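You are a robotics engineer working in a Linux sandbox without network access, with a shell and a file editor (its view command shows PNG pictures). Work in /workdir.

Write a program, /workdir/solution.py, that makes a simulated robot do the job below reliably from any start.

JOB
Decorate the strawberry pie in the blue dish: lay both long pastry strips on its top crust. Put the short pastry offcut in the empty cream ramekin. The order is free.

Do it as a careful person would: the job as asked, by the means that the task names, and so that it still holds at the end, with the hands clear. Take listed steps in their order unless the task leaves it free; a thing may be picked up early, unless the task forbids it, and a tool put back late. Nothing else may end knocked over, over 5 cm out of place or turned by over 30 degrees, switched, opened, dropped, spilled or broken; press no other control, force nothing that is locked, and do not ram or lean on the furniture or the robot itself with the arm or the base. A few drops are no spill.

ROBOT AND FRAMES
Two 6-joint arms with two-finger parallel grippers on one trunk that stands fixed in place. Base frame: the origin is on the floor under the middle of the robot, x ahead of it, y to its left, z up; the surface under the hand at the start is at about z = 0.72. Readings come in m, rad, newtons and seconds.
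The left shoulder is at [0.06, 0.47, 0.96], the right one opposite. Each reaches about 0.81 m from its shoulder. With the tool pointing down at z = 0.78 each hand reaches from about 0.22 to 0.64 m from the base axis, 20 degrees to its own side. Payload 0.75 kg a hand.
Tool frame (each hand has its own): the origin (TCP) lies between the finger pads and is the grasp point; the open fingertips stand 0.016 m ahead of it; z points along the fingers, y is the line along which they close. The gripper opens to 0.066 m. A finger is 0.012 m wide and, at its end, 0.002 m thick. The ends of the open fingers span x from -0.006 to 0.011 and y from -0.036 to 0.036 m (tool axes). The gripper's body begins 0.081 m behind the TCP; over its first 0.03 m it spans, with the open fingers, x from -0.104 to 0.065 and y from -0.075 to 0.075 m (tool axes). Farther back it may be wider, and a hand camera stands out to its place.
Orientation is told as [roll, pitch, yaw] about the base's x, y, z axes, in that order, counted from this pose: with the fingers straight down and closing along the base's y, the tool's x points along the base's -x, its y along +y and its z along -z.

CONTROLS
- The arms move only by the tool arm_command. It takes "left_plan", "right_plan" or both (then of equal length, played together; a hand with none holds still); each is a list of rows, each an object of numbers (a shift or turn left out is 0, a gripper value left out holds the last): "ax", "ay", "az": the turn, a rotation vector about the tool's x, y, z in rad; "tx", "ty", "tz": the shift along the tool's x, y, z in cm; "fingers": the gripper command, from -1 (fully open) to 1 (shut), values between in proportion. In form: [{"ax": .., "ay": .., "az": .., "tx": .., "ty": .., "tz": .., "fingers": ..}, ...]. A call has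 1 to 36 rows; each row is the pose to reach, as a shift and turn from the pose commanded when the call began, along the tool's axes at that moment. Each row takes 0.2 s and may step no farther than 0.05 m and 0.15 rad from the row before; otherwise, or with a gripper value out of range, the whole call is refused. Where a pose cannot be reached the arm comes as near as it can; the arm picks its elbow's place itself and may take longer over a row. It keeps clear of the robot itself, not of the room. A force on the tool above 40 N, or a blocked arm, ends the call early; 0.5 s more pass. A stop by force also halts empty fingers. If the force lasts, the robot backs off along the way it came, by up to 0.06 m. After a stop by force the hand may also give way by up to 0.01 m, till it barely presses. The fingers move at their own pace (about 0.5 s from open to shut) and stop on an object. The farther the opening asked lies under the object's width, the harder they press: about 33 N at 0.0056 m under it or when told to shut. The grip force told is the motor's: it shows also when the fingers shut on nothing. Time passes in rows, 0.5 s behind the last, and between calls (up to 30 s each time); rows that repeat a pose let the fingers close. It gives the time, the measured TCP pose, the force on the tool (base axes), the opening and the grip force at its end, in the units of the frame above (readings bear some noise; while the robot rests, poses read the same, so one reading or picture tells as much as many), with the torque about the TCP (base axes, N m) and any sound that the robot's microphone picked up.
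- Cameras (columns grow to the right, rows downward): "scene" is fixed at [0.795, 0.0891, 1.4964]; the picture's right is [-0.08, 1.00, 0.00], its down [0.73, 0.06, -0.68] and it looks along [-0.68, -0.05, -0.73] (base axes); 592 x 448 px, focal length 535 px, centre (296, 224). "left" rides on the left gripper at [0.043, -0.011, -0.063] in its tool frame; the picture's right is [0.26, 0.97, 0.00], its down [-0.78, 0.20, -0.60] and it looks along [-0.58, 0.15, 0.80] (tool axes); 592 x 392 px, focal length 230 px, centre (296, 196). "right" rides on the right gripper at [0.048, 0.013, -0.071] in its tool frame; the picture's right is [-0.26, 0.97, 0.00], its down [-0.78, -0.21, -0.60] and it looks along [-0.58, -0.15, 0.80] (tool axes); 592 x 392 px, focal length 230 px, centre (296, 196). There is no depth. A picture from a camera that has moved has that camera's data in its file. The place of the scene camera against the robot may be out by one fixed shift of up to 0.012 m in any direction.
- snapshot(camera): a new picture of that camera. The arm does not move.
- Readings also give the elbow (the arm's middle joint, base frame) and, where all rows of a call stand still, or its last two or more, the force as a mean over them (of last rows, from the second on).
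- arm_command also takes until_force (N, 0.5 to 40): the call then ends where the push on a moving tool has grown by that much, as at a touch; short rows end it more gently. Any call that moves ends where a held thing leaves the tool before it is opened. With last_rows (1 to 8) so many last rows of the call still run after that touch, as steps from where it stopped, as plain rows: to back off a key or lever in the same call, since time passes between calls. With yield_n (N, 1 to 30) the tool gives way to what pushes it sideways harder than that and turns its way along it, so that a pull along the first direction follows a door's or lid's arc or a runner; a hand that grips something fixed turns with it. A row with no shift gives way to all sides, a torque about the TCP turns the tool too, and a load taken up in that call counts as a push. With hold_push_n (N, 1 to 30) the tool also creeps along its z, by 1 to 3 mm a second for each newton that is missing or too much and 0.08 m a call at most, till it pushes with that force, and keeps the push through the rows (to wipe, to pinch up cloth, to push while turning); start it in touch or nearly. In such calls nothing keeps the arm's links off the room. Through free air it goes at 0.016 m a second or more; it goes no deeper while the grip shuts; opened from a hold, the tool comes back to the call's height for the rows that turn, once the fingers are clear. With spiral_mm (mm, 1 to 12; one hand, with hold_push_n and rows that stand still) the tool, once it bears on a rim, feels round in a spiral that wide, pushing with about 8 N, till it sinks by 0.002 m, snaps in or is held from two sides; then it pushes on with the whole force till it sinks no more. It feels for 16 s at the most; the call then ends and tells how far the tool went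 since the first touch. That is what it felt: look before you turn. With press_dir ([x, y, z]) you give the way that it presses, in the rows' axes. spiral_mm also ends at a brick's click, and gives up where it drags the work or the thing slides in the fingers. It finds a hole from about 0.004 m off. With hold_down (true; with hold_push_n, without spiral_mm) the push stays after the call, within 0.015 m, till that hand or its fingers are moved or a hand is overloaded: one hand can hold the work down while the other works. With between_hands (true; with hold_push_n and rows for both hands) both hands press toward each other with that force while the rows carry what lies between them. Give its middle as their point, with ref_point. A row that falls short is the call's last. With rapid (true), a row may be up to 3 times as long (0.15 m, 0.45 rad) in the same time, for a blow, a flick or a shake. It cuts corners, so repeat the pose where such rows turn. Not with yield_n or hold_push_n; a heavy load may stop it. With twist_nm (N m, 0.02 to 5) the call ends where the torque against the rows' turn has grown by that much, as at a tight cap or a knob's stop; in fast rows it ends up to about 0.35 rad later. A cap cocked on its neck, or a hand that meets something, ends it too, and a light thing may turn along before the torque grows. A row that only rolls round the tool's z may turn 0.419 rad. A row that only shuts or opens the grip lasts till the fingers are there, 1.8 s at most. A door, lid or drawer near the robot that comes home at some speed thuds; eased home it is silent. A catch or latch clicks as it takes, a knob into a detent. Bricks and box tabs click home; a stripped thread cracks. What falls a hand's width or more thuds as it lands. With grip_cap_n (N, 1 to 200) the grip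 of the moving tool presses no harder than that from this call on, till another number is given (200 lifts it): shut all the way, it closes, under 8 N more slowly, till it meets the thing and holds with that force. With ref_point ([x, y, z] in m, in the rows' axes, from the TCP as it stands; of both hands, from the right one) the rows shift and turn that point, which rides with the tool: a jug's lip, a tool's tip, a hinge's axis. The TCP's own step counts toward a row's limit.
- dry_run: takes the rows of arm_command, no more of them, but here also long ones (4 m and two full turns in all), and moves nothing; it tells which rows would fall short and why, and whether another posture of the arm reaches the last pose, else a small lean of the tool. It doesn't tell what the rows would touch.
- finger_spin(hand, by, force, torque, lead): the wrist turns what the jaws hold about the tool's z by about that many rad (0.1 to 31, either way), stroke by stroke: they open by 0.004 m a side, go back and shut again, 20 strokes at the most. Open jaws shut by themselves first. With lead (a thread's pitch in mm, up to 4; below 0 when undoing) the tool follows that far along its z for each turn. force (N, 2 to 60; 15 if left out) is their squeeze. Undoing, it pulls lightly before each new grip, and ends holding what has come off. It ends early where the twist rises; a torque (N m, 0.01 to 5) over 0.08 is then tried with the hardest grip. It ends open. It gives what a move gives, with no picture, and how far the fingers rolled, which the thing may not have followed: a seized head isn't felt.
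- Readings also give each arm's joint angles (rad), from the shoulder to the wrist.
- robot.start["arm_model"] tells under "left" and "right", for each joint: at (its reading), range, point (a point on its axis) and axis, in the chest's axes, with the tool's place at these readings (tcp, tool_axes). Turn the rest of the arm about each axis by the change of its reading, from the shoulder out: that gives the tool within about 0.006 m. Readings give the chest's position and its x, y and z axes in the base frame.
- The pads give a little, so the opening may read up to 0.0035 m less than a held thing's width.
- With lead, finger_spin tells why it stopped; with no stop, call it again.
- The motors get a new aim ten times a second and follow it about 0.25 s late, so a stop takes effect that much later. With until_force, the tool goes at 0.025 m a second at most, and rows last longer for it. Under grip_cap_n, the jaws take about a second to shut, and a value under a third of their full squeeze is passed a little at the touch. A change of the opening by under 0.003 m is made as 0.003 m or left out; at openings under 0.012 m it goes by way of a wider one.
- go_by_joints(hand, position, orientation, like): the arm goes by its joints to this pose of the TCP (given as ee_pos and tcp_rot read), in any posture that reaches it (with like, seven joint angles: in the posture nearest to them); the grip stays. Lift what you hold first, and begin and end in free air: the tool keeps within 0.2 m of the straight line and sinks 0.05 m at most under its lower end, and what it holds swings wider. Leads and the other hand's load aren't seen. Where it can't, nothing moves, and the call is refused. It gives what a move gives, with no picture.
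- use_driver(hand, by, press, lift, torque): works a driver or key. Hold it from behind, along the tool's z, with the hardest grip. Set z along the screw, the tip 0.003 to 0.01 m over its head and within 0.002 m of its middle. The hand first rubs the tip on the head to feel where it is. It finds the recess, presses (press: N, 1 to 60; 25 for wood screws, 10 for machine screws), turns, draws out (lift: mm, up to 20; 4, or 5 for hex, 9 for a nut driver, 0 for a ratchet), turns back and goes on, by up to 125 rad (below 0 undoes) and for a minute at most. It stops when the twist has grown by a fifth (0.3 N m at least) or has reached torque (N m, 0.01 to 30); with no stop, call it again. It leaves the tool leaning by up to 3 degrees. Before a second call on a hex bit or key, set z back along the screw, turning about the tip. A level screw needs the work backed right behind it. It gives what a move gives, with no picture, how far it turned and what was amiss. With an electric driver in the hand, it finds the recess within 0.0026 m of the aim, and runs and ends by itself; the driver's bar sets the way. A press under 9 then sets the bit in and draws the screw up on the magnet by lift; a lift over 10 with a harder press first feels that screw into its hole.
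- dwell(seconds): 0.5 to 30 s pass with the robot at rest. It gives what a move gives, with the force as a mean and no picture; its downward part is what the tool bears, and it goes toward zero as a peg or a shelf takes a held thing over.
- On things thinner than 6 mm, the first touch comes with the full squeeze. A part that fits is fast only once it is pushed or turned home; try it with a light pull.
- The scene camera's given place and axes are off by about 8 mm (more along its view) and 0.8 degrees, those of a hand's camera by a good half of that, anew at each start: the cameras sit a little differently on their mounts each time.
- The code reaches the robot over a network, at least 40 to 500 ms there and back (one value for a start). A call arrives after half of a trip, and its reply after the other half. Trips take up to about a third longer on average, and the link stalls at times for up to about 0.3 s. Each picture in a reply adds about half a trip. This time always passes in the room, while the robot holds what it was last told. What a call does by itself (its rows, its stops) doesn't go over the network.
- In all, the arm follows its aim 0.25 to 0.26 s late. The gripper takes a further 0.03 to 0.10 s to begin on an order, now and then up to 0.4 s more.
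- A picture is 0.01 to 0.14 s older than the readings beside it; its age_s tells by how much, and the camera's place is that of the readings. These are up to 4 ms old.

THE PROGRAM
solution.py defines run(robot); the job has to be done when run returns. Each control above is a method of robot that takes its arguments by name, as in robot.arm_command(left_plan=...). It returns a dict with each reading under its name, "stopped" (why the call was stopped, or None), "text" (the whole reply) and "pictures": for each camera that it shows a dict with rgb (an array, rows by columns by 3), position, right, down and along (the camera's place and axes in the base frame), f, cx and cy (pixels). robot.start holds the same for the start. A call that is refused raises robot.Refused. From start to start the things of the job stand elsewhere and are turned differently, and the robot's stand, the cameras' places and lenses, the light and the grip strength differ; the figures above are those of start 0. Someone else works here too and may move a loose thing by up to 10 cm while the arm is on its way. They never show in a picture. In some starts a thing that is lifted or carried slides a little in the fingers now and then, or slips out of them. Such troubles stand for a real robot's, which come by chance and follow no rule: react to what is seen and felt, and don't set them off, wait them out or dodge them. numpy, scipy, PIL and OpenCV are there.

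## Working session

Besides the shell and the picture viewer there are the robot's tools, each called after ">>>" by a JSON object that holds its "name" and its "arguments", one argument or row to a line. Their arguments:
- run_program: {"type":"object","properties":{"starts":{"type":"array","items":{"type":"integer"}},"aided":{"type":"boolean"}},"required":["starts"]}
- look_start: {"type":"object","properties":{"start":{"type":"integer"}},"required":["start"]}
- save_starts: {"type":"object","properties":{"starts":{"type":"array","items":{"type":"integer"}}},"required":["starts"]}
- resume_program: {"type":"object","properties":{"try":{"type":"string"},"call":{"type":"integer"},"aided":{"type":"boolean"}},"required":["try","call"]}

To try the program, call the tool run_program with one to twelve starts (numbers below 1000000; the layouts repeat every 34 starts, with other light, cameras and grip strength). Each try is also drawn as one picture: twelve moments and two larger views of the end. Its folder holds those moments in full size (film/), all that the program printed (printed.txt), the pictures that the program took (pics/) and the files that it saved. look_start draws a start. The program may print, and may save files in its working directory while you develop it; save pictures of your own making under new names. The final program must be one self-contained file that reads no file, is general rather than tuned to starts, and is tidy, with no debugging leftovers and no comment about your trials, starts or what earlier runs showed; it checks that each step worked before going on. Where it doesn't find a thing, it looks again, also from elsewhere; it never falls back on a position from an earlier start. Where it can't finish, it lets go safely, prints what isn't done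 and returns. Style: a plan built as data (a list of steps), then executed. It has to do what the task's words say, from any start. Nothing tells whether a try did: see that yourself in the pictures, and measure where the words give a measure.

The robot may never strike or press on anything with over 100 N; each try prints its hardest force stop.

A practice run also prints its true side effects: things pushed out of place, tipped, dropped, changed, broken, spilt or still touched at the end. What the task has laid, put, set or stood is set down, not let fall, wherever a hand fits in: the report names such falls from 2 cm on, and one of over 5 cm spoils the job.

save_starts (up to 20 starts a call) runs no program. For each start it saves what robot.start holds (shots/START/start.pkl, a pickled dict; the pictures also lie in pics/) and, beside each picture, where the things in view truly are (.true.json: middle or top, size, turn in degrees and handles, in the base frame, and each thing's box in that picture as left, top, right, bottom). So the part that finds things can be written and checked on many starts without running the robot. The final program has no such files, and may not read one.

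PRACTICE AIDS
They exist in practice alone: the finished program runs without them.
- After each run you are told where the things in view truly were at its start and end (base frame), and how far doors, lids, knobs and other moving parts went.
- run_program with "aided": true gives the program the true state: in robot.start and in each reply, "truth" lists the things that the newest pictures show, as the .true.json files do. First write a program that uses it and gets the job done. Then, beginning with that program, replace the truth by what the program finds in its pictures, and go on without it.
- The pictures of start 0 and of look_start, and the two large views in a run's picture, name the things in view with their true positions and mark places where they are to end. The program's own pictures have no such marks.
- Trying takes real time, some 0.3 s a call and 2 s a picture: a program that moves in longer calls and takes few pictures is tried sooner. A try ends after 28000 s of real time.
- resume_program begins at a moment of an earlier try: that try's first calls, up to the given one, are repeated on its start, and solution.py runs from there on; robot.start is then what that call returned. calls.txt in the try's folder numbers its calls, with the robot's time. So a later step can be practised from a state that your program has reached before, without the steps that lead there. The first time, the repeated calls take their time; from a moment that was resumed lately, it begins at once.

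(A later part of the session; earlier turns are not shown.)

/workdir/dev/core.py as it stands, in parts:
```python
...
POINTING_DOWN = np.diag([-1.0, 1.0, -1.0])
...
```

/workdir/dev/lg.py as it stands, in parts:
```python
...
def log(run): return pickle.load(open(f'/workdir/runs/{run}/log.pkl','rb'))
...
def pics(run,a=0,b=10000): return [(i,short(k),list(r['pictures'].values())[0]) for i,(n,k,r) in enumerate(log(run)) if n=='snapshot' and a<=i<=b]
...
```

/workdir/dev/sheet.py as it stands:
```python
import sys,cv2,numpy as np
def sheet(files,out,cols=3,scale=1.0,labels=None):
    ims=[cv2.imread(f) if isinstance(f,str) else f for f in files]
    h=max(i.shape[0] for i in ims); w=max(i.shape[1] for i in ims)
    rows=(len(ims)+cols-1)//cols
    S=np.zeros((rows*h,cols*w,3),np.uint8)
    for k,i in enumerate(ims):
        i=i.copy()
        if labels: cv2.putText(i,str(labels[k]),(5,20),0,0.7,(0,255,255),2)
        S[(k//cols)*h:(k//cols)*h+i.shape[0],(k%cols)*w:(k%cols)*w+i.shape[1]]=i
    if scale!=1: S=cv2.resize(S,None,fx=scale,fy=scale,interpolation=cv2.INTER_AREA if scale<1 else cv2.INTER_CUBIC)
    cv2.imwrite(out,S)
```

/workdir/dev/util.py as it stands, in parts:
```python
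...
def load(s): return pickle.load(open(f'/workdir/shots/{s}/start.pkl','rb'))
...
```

```bash
cd /workdir && cat dev/lg.py dev/bp.py dev/rel.py dev/util.py dev/t_ctr.py; ls runs; python3 -c "
import json;d=json.load(open('shots/0/pics/000_scene.true.json')) if __import__('os').path.exists('shots/0/pics/000_scene.true.json') else None
print(d)"; ls shots/0 shots/0/*
```

```text
import sys,pickle,cv2,numpy as np
sys.path.insert(0,'/workdir/dev')
from sheet import sheet
np.set_printoptions(precision=4,suppress=True,linewidth=190)
def log(run): return pickle.load(open(f'/workdir/runs/{run}/log.pkl','rb'))
def short(k): return '/'.join(k['tag'].split('/')[-2:])
def pics(run,a=0,b=10000): return [(i,short(k),list(r['pictures'].values())[0]) for i,(n,k,r) in enumerate(log(run)) if n=='snapshot' and a<=i<=b]
if __name__=='__main__':
    run,mode=sys.argv[1:3]; a,b=(int(sys.argv[3]),int(sys.argv[4])) if len(sys.argv)>3 else (0,10000)
    if mode in('pics','crop'):
        P=pics(run,a,b); f=(lambda im:im) if mode=='pics' else (lambda im:im[0:260,166:426])
        sheet([f(p['rgb'])[...,::-1] for i,t,p in P],'/workdir/dev/view/a.png',4 if mode=='pics' else 7,0.7 if mode=='pics' else 1,[f'{i} {t.split("/")[-1]}' for i,t,p in P])
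    else:
        for i,(n,k,r) in enumerate(log(run)):
            if not(a<=i<=b) or i==0: continue
            if n=='snapshot':
                if mode in('truth','all'):
                    for t in r.get('truth',[]):
                        if 'pastry' in t['name']:
                            c=np.array(t['corners']); print(i,short(k),t['name'][7:],t['centre'],'top',t['top_z'],'sides',np.round(np.linalg.norm(c-np.roll(c,1,0),axis=1)*1000)[:2])
                elif mode=='calls': print(i,'snap')
            elif mode in('calls','all'):
                h='left' if 'left_plan' in k else 'right'; row=k[h+'_plan'][-1]
                print(i,short(k),h[0],len(k[h+'_plan']),np.round([row['tx']*10,row['ty']*10,row['tz']*10],1),'t',r['time'],r[h+'_ee_pos'],'F',r[h+'_wrist_force'],r[h+'_gripper_width'],r['stopped'] or '')
import sys; sys.path.insert(0,'dev')
from lg import *
# rows of bench pictures: the last look before the pinch and the five states
ims=[];L=[]
for spec in sys.argv[1:]:
    run,which=spec.split(':'); P=pics(run); groups=[]
    for j,(i,t,p) in enumerate(P):
        if '_state' in t and '_state' not in P[j-1][1]: groups.append([P[j-1]])
        if '_state' in t: groups[-1].append(P[j])
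    n=max(map(len,groups))
    for g in which:
        for i,t,p in groups[int(g)]:
            im=p['rgb'][60:200,226:366,::-1].astype(float); im=np.clip(im*230/np.percentile(im,97),0,255).astype(np.uint8)
            ims.append(cv2.resize(im,None,fx=2.1,fy=2.1,interpolation=cv2.INTER_CUBIC)); L.append(f'{run[9:]}:{i}')
sheet(ims,'dev/view/a.png',n,1,L)
import sys; sys.path.insert(0,'dev')
from lg import *
ims=[];L=[]
for run in sys.argv[1:]:
    G=log(run); S=[i for i,(n,k,r) in enumerate(G) if n=='snapshot']
    for i,(n,k,r) in enumerate(G):
        if n=='arm_command' and 'set_down/set_opening' in k['tag'] and G[i-1][0]=='snapshot':
            for j in [i-1]+[j for j in S if j>i][:2]:
                p=list(G[j][2]['pictures'].values())[0]; im=p['rgb'][40:220,206:386,::-1].astype(float); im=np.clip(im*230/np.percentile(im,97),0,255).astype(np.uint8)
                ims.append(cv2.resize(im,None,fx=1.6,fy=1.6,interpolation=cv2.INTER_CUBIC)); L.append(f'{run[9:]}:{j}')
sheet(ims,'dev/view/a.png',6,1,L)
import sys,pickle,json,cv2,numpy as np
sys.path.insert(0,'/workdir/dev'); sys.path.insert(0,'/workdir')
from sheet import sheet
def load(s): return pickle.load(open(f'/workdir/shots/{s}/start.pkl','rb'))
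def truth(s):
    t={}
    for c in ['scene','left','right']:
        for th in json.load(open(f'/workdir/shots/{s}/pics/000_{c}.true.json'))['things']: t[(th['name'],tuple(th['centre']))]=th
    return list(t.values())
def proj(p,X):
    d=np.atleast_2d(X)-p['position']; z=d@p['along']
    return np.c_[p['cx']+p['f']*(d@p['right'])/z,p['cy']+p['f']*(d@p['down'])/z]
def ray(p,u,v): return p['along']+(u-p['cx'])/p['f']*p['right']+(v-p['cy'])/p['f']*p['down']
def topview(p,z,x0,x1,y0,y1,res):
    X,Y=np.meshgrid(np.arange(x0,x1,res),np.arange(y0,y1,res),indexing='ij')
    uv=proj(p,np.c_[X.ravel(),Y.ravel(),np.full(X.size,z)]).reshape(X.shape+(2,)).astype(np.float32)-0.5
    return cv2.remap(p['rgb'],uv[...,0],uv[...,1],cv2.INTER_LINEAR)
import sys; sys.path.insert(0,'dev')
from lg import *
from core import *
class Play:
    def __init__(s,G): s.start=G[0][2]
ims=[];L=[]
def draw(a,p,lab):
    v=a.look(p,level=False); im=v.rgb[70:210,226:366,::-1].astype(float); im=np.clip(im*230/np.percentile(im,97),0,255).astype(np.uint8)
    im=cv2.resize(im,None,fx=2,fy=2,interpolation=cv2.INTER_CUBIC); f=lambda P:np.round(((v.pixels(P)-[226,70]+.5)*2-.5)*8).astype(np.int32)
    for s in(-1,1): cv2.polylines(im,[f(a.tcp+((FINGER_EDGE+[0,a.opening/2,0])*[1,s,1])@a.axes.T)],False,(0,255,0),1,cv2.LINE_AA,3)
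    h=direction(np.arctan2(-a.axes[1,0],-a.axes[0,0])); cv2.polylines(im,[f(a.tip+np.array([np.r_[h*t,0.002] for t in(-0.02,0.02)]))],False,(0,0,255),1,cv2.LINE_AA,3)
    ims.append(im);L.append(lab)
for run in sys.argv[1:]:
    G=log(run); arms={h:Arm(Play(G),h) for h in SHOULDERS}
    for i,(n,k,r) in enumerate(G):
        if n=='arm_command':
            for a in arms.values(): a.reading=r
        elif n=='snapshot' and k['camera']!='scene':
            a=arms[k['camera']]; p=r['pictures'][k['camera']]
            if i+2<len(G) and 'set_opening' in G[i+1][1]['tag'] and a.opening>0.015 and a.tip[2]<0.73: t0=a.tip; draw(a,p,f'{run[9:]}:{i}')
            elif 'set_opening' in G[i-1][1].get('tag','') and a.opening<0.01: draw(a,p,'%.1f'%((a.tip-t0)@a.axes[:,1]*1000))
            elif a.tip[2]>0.75: a.look(p)
sheet(ims,'dev/view/a.png',6,1,L)
003_start0
004_start2
005_start1
005_start3
006_start0
006_start1
007_start0
007_start1
007_start13
007_start8
008_start0
008_start1
008_start2
008_start3
009_start0
009_start1
009_start2
009_start3
{'time_s': 0.0, 'things': [{'name': 'pastry offcut', 'centre': [0.379, -0.07, 0.722], 'corners': [[0.384, -0.088, 0.722], [0.378, -0.055, 0.721], [0.374, -0.054, 0.721], [0.384, -0.088, 0.722]], 'top_z': 0.724, 'box': [204, 347, 228, 356]}, {'name': 'ramekin', 'centre': [0.255, -0.263, 0.743], 'size': [0.09, 0.088, 0.046], 'yaw': -52.0, 'tilt': 0, 'foot_top_z': [0.72, 0.766], 'box': [89, 249, 146, 304]}, {'name': 'pastry strip', 'centre': [0.349, 0.028, 0.722], 'corners': [[0.36, -0.004, 0.721], [0.35, 0.066, 0.721], [0.34, 0.066, 0.722], [0.348, -0.006, 0.723]], 'top_z': 0.724, 'box': [257, 333, 303, 344]}, {'name': 'strawberry pie', 'centre': [0.372, 0.337, 0.753], 'corners': [[0.495, 0.325, 0.771], [0.395, 0.459, 0.779], [0.249, 0.35, 0.772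], [0.363, 0.211, 0.772]], 'top_z': 0.787, 'box': [392, 276, 568, 427]}, {'name': 'pastry strip', 'centre': [0.449, 0.035, 0.722], 'corners': [[0.459, 0.062, 0.723], [0.445, 0.064, 0.722], [0.442, -0.004, 0.721], [0.453, 0.0, 0.721]], 'top_z': 0.724, 'box': [251, 389, 297, 404]}, {'name': 'pie dish', 'centre': [0.372, 0.334, 0.751], 'size': [0.272, 0.272, 0.054], 'yaw': 0.0, 'tilt': 0, 'foot_top_z': [0.724, 0.778], 'box': [386, 272, 574, 435]}, {'name': 'baking sheet', 'centre': [0.39, 0.33, 0.729], 'size': [0.459, 0.27, 0.019], 'yaw': 0.0, 'tilt': 0, 'foot_top_z': [0.72, 0.739], 'handles': [[0.172, 0.33, 0.737], [0.609, 0.33, 0.737]], 'box': [375, 251, 586, 448]}]}
shots/0/start.pkl

shots/0:
pics
start.pkl

shots/0/pics:
000_left.json
000_left.png
000_left.true.json
000_right.json
000_right.png
000_right.true.json
000_scene.json
000_scene.png
000_scene.true.json
```

View /workdir/start0/pics/000_scene.png

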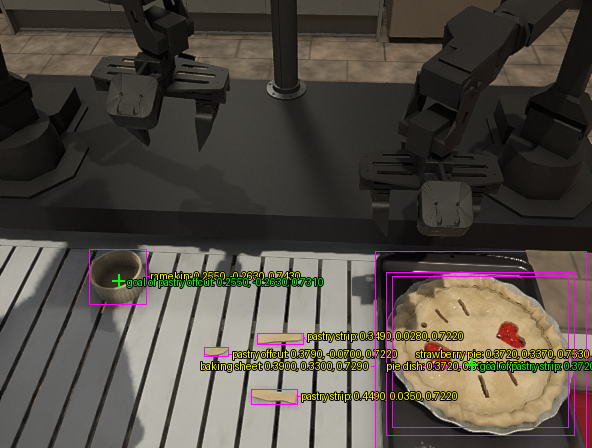

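```bash
cd /workdir && for s in 0 1 2 3; do grep -v STOP runs/009_start$s/printed.txt | cut -c1-230; done; python3 dev/bp.py 009_start0:12 009_start1:12; python3 - <<'E'
import sys; sys.path.insert(0,'/workdir/dev')
from lg import *
G=log('009_start0')
print([(round(r['left_gripper_width']*1000,1),r['left_grasp_force']) for n,k,r in G[1:] if n=='arm_command' and 'left_plan' in k and r['left_gripper_width']<0.012])
E
```

```text
o 0.38 lean=0 w=6.0 o=10 gap=1 :: z0 2.3 d-0.0 w6.1 z2 t6 L34 | up58 z56 t61 L34 | w6.3 z75 t81 L35 | open z2 t5 L36 | up42 z2 t5 L35
s 0.45 lean=9 w=7.0 o=6 gap=-7 :: z0 0.9 d0.7 w6.9 z2 t6 L68 | up61 z51 t69 L49 | w6.3 z73 t97 L45 | open z3 t8 L61 | up35 z3 t8 L61
s 0.35 lean=0 w=7.0 o=5 gap=-8 :: z0 0.4 d-0.9 w6.9 z2 t6 L73 | up60 z51 t68 L39 | w6.9 z73 t91 L37 | open z5 t13 L57 | up39 z5 t13 L57
calls 108 real 436
o 0.38 lean=0 w=6.0 o=-8 gap=1 :: z0 2.7 d-1.8 w6.3 z2 t6 L33 | up59 z53 t62 L39 | w5.9 z72 t82 L42 | open z2 t9 L44 | up43 z20 t46 L52
s 0.45 lean=15 w=7.0 o=6 gap=-7 :: z0 2.5 d0.9 w7.3 z2 t6 L68 | up62 z49 t68 L47 | w6.9 z64 t88 L47 | open z4 t12 L51 | up42 z22 t44 L51
s 0.35 lean=3 w=7.0 o=4 gap=-9 :: z0 0.7 d0.2 w6.9 z2 t6 L74 | up42 z27 t47 L34 | w6.9 z42 t63 L26 | open z7 t20 L43 | up41 z7 t20 L43
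calls 105 real 459
o 0.38 lean=0 w=6.0 o=-8 gap=1 :: z0 2.5 d0.5 w5.8 z2 t5 L32 | up42 z37 t44 L31 | w6.5 z53 t64 L31 | open z4 t11 L29 | up46 z5 t16 L29
s 0.45 lean=12 w=7.0 o=6 gap=-7 :: z0 -2.4 d0.1 w7.1 z2 t6 L66 | up59 z52 t68 L47 | w6.5 z75 t93 L43 | open z3 t10 L45 | up33 z16 t36 L41
s 0.35 lean=3 w=7.0 o=5 gap=-8 :: z0 -0.6 d-0.9 w6.8 z2 t8 L75 | up60 z49 t69 L33 | w6.8 z70 t90 L32 | open z5 t15 L54 | up41 z5 t15 L54
calls 104 real 473
o 0.38 lean=0 w=6.0 o=9 gap=0 :: z0 1.6 d0.6 w5.0 z2 t6 L33 | up41 z37 t41 L35 | w5.4 z3 t5 L43 | open z3 t5 L43 | up42 z3 t5 L43
s 0.45 lean=12 w=7.0 o=6 gap=-7 :: z0 1.7 d0.8 w6.5 z2 t6 L67 | up61 z49 t69 L50 | w6.1 z67 t94 L48 | open z4 t11 L54 | up40 z4 t11 L54
s 0.35 lean=3 w=7.0 o=5 gap=-8 :: z0 0.5 d0.2 w6.8 z2 t7 L75 | up59 z47 t66 L39 | w6.5 z65 t84 L35 | open z4 t13 L55 | up41 z4 t13 L55
calls 100 real 424
[(6.9, 1.2), (6.3, 0.4), (6.3, 0.5), (6.3, 0.0), (6.3, 0.0), (6.3, 0.1), (6.3, 0.0), (6.3, 0.1), (6.3, 0.1), (6.3, 0.1), (6.3, 0.1), (6.9, 0.1), (6.9, 0.0), (6.9, 0.2), (6.9, 0.6), (6.9, 0.3), (6.9, 0.0), (6.9, 0.2), (6.9, 0.1), (6.9, 0.5), (6.9, 0.1), (6.9, 0.3), (6.9, 0.0), (6.9, 0.0), (6.9, 0.1)]
```

View /workdir/dev/view/a.png

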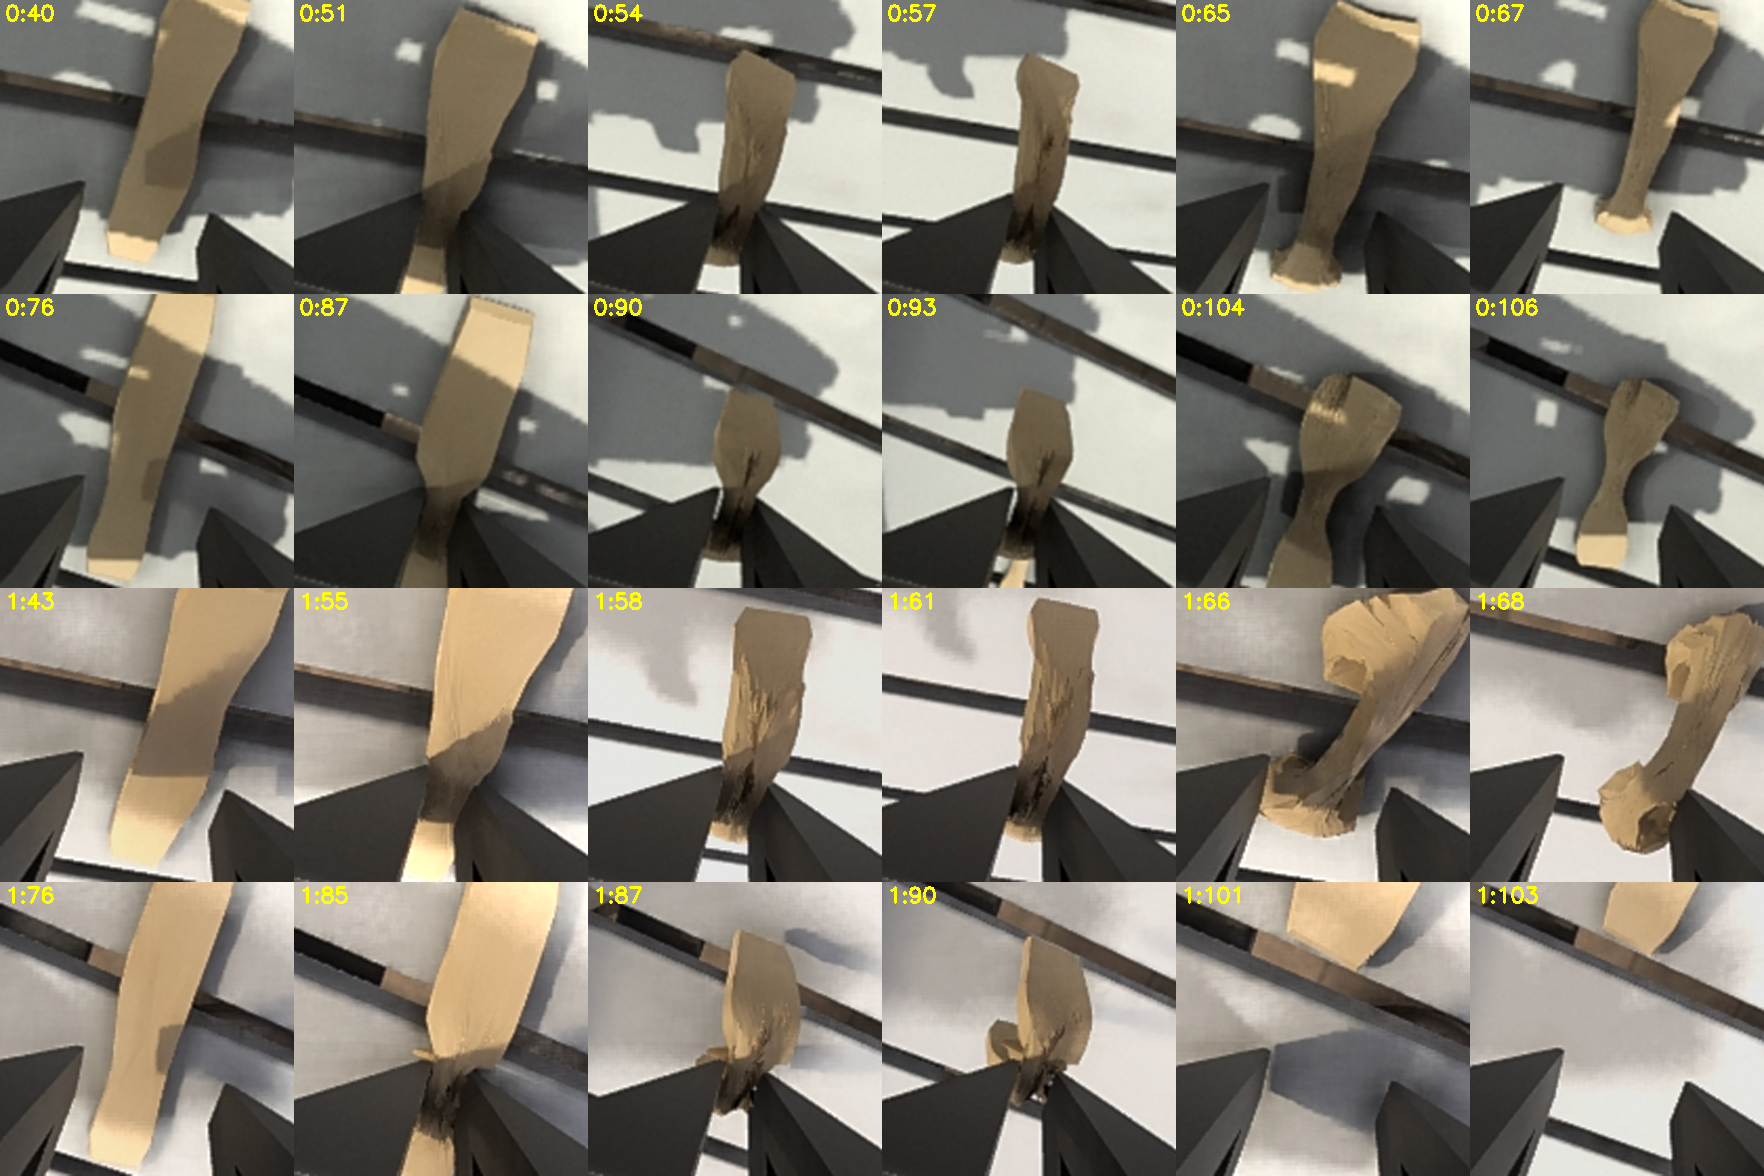

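```bash
cd /workdir && cat > dev/t_seq.py <<'E'
import sys; sys.path.insert(0,'dev')
from lg import *
from core import *
for run in sys.argv[1:]:
    G=log(run)
    for i,(n,k,r) in enumerate(G):
        if n=='arm_command' and 'set_opening' in k['tag']:
            h='left' if 'left_plan' in k else 'right'
            prev=[j for j in range(i-1,0,-1) if G[j][0]=='arm_command'][:7][::-1]
            if r[h+'_gripper_width']>0.01 or G[prev[-1]][2][h+'_gripper_width']<0.01: continue
            R=Rotation.from_euler('xyz',r[h+'_tcp_rot']).as_matrix()@POINTING_DOWN; p0=np.array(G[prev[-1]][2][h+'_ee_pos']); f0=np.array(G[prev[1]][2][h+'_wrist_force'])
            print(run[9:],i,h[0],' '.join('[%.1f %.1f F%.0f %.0f]'%((np.array(G[j][2][h+'_ee_pos'])-p0)@R[:,1]*1000,(G[j][2][h+'_ee_pos'][2]-p0[2])*1000,(np.array(G[j][2][h+'_wrist_force'])-f0)@R[:,1],G[j][2][h+'_wrist_force'][2]-f0[2]) for j in prev+[i]))
E
python3 dev/t_seq.py 009_start0 009_start1 009_start2 007_start13; python3 dev/lg.py 007_start0 truth | tail -22 | cut -c1-150; python3 dev/lg.py 007_start8 truth | grep set_down | cut -c1-150
```

```text
0 14 r [0.3 7.3 F-11 0] [2.4 1.9 F0 0] [2.9 0.1 F7 2] [0.9 -0.1 F9 6] [0.2 -0.1 F9 8] [0.1 -0.1 F4 11] [0.0 0.0 F-3 -1] [0.3 0.1 F-5 0]
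0 50 l [-1.9 3.6 F0 -1] [-1.9 1.2 F0 0] [-0.2 0.0 F-2 -2] [-0.1 0.0 F11 0] [0.0 0.0 F9 2] [0.1 0.0 F5 2] [0.0 0.0 F10 -3] [-0.7 -0.2 F28 -2]
0 86 l [1.9 4.5 F-0 1] [0.8 2.8 F0 0] [-0.2 0.0 F-3 2] [-0.1 0.0 F-5 5] [0.0 0.0 F-6 6] [0.1 0.0 F-9 10] [0.0 0.0 F-5 2] [0.1 0.0 F-2 2]
1 15 r [-0.6 4.5 F0 -0] [-0.1 2.3 F0 0] [-0.1 0.2 F-1 0] [0.0 0.0 F17 3] [-0.2 0.0 F22 7] [-0.3 0.0 F16 8] [0.0 0.0 F9 -1] [1.5 -0.2 F1 2]
1 54 l [-0.1 6.4 F17 -0] [-0.8 1.6 F0 0] [-0.9 0.4 F2 1] [-0.4 0.1 F5 2] [-0.2 0.0 F8 5] [0.0 0.0 F4 7] [0.0 0.0 F14 -1] [-0.8 0.0 F12 0]
1 84 l [0.2 11.2 F8 2] [-0.5 3.5 F0 0] [-0.4 0.5 F-3 1] [-0.1 0.0 F-4 3] [0.0 0.0 F-3 7] [0.2 0.0 F-0 7] [0.0 0.0 F2 -1] [0.7 0.2 F7 -1]
2 15 r [4.5 2.1 F3 -1] [3.3 0.3 F0 0] [1.8 -0.2 F5 2] [0.9 -0.3 F5 6] [0.5 -0.3 F7 9] [0.1 -0.1 F7 12] [0.0 0.0 F-6 1] [-0.7 0.0 F-3 -2]
2 52 l [0.7 3.9 F-0 -1] [0.3 2.4 F0 0] [-0.2 0.3 F-2 1] [-0.3 -0.2 F-10 4] [0.2 0.0 F-24 8] [0.2 0.0 F-9 9] [0.0 0.0 F-0 1] [-1.4 -0.1 F7 2]
2 86 l [1.7 5.0 F1 -1] [1.1 3.5 F0 0] [-0.1 0.3 F-2 -2] [-0.1 0.1 F-6 3] [0.0 0.0 F-3 6] [0.1 0.0 F-5 9] [0.0 0.0 F-2 -0] [-0.3 -0.1 F-2 -2]
13 28 l [0.7 2.5 F0 -2] [0.6 2.1 F0 0] [0.1 1.0 F-1 -1] [-0.0 0.1 F-1 0] [-0.0 0.1 F-1 1] [0.0 -0.1 F-2 2] [0.0 0.0 F-0 -3] [1.4 0.1 F-2 -5]
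13 73 l [1.9 13.5 F-5 -0] [-0.4 5.9 F0 0] [-0.6 1.5 F-3 1] [-0.7 0.1 F-1 0] [-0.6 0.1 F-4 3] [-0.1 0.1 F-1 4] [0.0 0.0 F13 -6] [-5.8 0.6 F10 -5]
13 111 l [2.7 9.4 F-0 1] [2.7 4.3 F0 0] [1.6 0.8 F0 0] [-0.0 -0.1 F0 2] [0.1 -0.1 F1 2] [-0.0 -0.1 F-1 4] [0.0 0.0 F-0 -5] [-5.3 -0.1 F-1 -3]
81 lay_in_goal/set_down strip [0.381, 0.351, 0.779] top 0.787 sides [26. 55.]
83 lay_in_goal/set_down offcut [0.249, -0.264, 0.732] top 0.741 sides [42.  0.]
83 lay_in_goal/set_down strip [0.349, 0.028, 0.722] top 0.724 sides [12. 71.]
83 lay_in_goal/set_down strip [0.377, 0.347, 0.779] top 0.787 sides [27. 56.]
86 lay_in_goal/set_down offcut [0.249, -0.264, 0.732] top 0.741 sides [42.  0.]
86 lay_in_goal/set_down strip [0.349, 0.028, 0.722] top 0.724 sides [12. 71.]
86 lay_in_goal/set_down strip [0.377, 0.35, 0.832] top 0.848 sides [16. 53.]
89 pick_up/see_piece offcut [0.249, -0.264, 0.732] top 0.741 sides [42.  0.]
89 pick_up/see_piece strip [0.349, 0.028, 0.722] top 0.724 sides [12. 71.]
89 pick_up/see_piece strip [0.317, 0.042, 0.821] top 0.846 sides [17. 47.]
92 pick_up/see_piece offcut [0.249, -0.264, 0.732] top 0.741 sides [42.  0.]
92 pick_up/see_piece strip [0.349, 0.028, 0.722] top 0.724 sides [12. 71.]
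92 pick_up/see_piece strip [0.331, 0.048, 0.743] top 0.771 sides [16. 45.]
97 _run_code/survey offcut [0.249, -0.264, 0.732] top 0.741 sides [42.  0.]
97 _run_code/survey strip [0.349, 0.028, 0.722] top 0.724 sides [12. 71.]
97 _run_code/survey strip [0.351, 0.173, 0.978] top 1.03 sides [44. 16.]
101 pick_up/see_piece offcut [0.249, -0.264, 0.732] top 0.741 sides [42.  0.]
101 pick_up/see_piece strip [0.349, 0.028, 0.722] top 0.724 sides [12. 71.]
101 pick_up/see_piece strip [0.322, 0.107, 0.727] top 0.742 sides [ 40. 147.]
105 _run_code/survey offcut [0.249, -0.264, 0.732] top 0.741 sides [42.  0.]
105 _run_code/survey strip [0.349, 0.028, 0.722] top 0.724 sides [12. 71.]
105 _run_code/survey strip [0.322, 0.107, 0.727] top 0.742 sides [ 40. 147.]
31 lay_in_goal/set_down offcut [0.242, -0.153, 0.749] top 0.76 sides [37.  0.]
31 lay_in_goal/set_down strip [0.337, -0.298, 0.722] top 0.724 sides [12. 71.]
31 lay_in_goal/set_down strip [0.413, -0.364, 0.722] top 0.724 sides [63. 13.]
36 lay_in_goal/set_down offcut [0.242, -0.154, 0.734] top 0.743 sides [41.  0.]
36 lay_in_goal/set_down strip [0.337, -0.298, 0.722] top 0.724 sides [12. 71.]
36 lay_in_goal/set_down strip [0.413, -0.364, 0.722] top 0.724 sides [63. 13.]
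38 lay_in_goal/set_down offcut [0.242, -0.147, 0.734] top 0.743 sides [41.  0.]
38 lay_in_goal/set_down strip [0.337, -0.298, 0.722] top 0.724 sides [12. 71.]
38 lay_in_goal/set_down strip [0.413, -0.364, 0.722] top 0.724 sides [63. 13.]
41 lay_in_goal/set_down offcut [0.234, -0.152, 0.732] top 0.738 sides [43.  0.]
41 lay_in_goal/set_down strip [0.337, -0.298, 0.722] top 0.724 sides [12. 71.]
41 lay_in_goal/set_down strip [0.413, -0.364, 0.722] top 0.724 sides [63. 13.]
74 lay_in_goal/set_down offcut [0.234, -0.152, 0.732] top 0.738 sides [35. 14.]
74 lay_in_goal/set_down strip [0.568, -0.075, 0.79] top 0.81 sides [17. 40.]
74 lay_in_goal/set_down strip [0.413, -0.364, 0.722] top 0.724 sides [63. 13.]
77 lay_in_goal/set_down offcut [0.234, -0.152, 0.732] top 0.738 sides [35. 14.]
77 lay_in_goal/set_down strip [0.566, -0.076, 0.781] top 0.792 sides [19. 45.]
77 lay_in_goal/set_down strip [0.413, -0.364, 0.722] top 0.724 sides [63. 13.]
79 lay_in_goal/set_down offcut [0.234, -0.152, 0.732] top 0.738 sides [35. 14.]
79 lay_in_goal/set_down strip [0.568, -0.08, 0.781] top 0.792 sides [21. 48.]
79 lay_in_goal/set_down strip [0.413, -0.364, 0.722] top 0.724 sides [63. 13.]
82 lay_in_goal/set_down offcut [0.234, -0.152, 0.732] top 0.738 sides [35. 14.]
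82 lay_in_goal/set_down strip [0.568, -0.081, 0.781] top 0.79 sides [49. 12.]
82 lay_in_goal/set_down strip [0.413, -0.364, 0.722] top 0.724 sides [63. 13.]
113 lay_in_goal/set_down offcut [0.234, -0.152, 0.732] top 0.738 sides [35. 14.]
113 lay_in_goal/set_down strip [0.568, -0.081, 0.781] top 0.79 sides [49. 12.]
113 lay_in_goal/set_down strip [0.59, -0.105, 0.791] top 0.813 sides [53.  6.]
119 lay_in_goal/set_down offcut [0.234, -0.152, 0.732] top 0.738 sides [35. 14.]
119 lay_in_goal/set_down strip [0.568, -0.081, 0.781] top 0.79 sides [49. 12.]
119 lay_in_goal/set_down strip [0.591, -0.104, 0.782] top 0.793 sides [54.  8.]
121 lay_in_goal/set_down offcut [0.234, -0.152, 0.732] top 0.738 sides [35. 14.]
121 lay_in_goal/set_down strip [0.568, -0.081, 0.781] top 0.79 sides [49. 12.]
121 lay_in_goal/set_down strip [0.595, -0.108, 0.782] top 0.794 sides [63.  4.]
124 lay_in_goal/set_down offcut [0.234, -0.152, 0.732] top 0.738 sides [35. 14.]
124 lay_in_goal/set_down strip [0.568, -0.081, 0.781] top 0.79 sides [48. 13.]
124 lay_in_goal/set_down strip [0.598, -0.106, 0.805] top 0.844 sides [28.  8.]
```

```bash
cd /workdir && python3 - <<'E'
import sys; sys.path.insert(0,'dev')
from lg import *
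P=[p for p in pics('007_start8') if p[0] in (70,72,74,79,82,110,113,124)]+[p for p in pics('007_start0') if 73<=p[0]<=86][-4:]
sheet([p['rgb'][:300,96:496,::-1] for i,t,p in P],'dev/view/a.png',4,1.1,[f'{i} {t}' for i,t,p in P])
E
ls runs/007_start8 runs/007_start8/film
```

```text
runs/007_start8:
calls.txt
film
film.png
log.pkl
pics
printed.txt
solution.py

runs/007_start8/film:
00_0s.png
01_9s.png
02_26s.png
03_36s.png
04_48s.png
05_58s.png
06_77s.png
07_90s.png
08_100s.png
09_113s.png
10_135s.png
11_137s.png
```

View /workdir/dev/view/a.png

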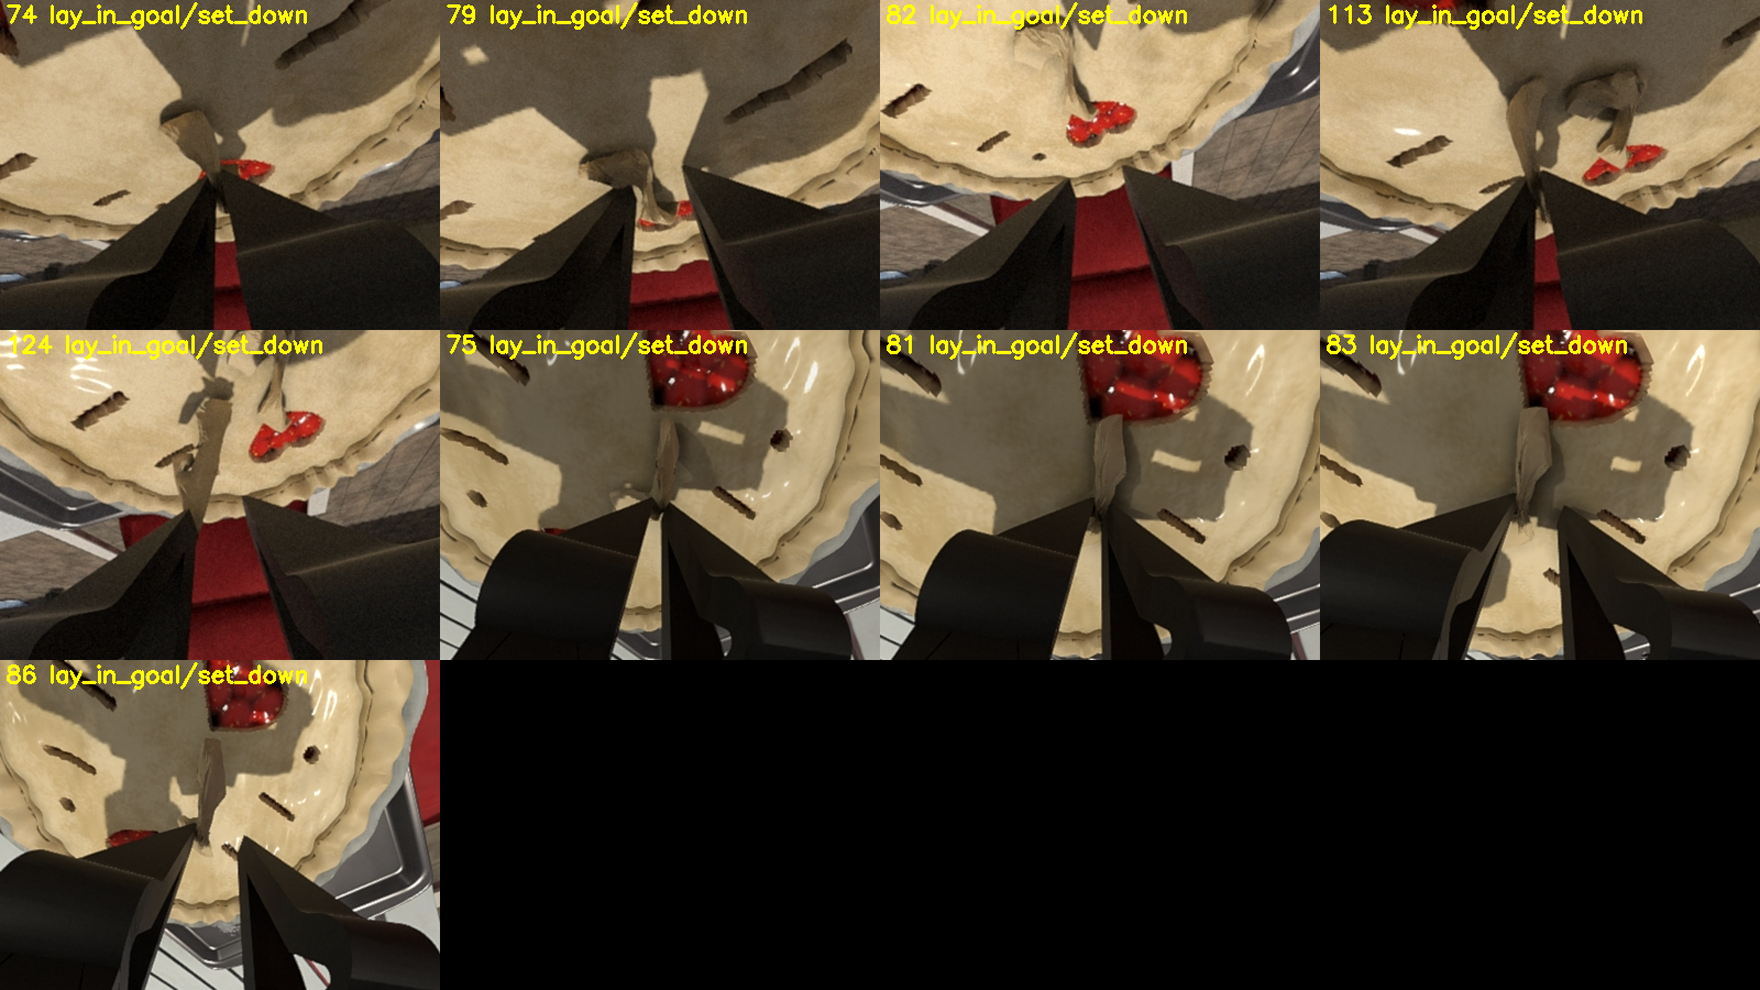

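```bash
cd /workdir && python3 - <<'E'
import sys; sys.path.insert(0,'dev')
from lg import *
ims=[];L=[]
for run in ['007_start0','007_start8','006_start0','006_start1']:
    P=pics(run); idx=[j for j,p in enumerate(P) if 'set_down' in p[1]][:4]
    for j in [idx[0]-1,idx[0],idx[2],idx[3]]:
        ims.append(P[j][2]['rgb'][:260,116:476,::-1]); L.append(f'{run} {P[j][0]}')
sheet(ims,'dev/view/a.png',4,1.1,L)
E
```

```text
(no output)
```

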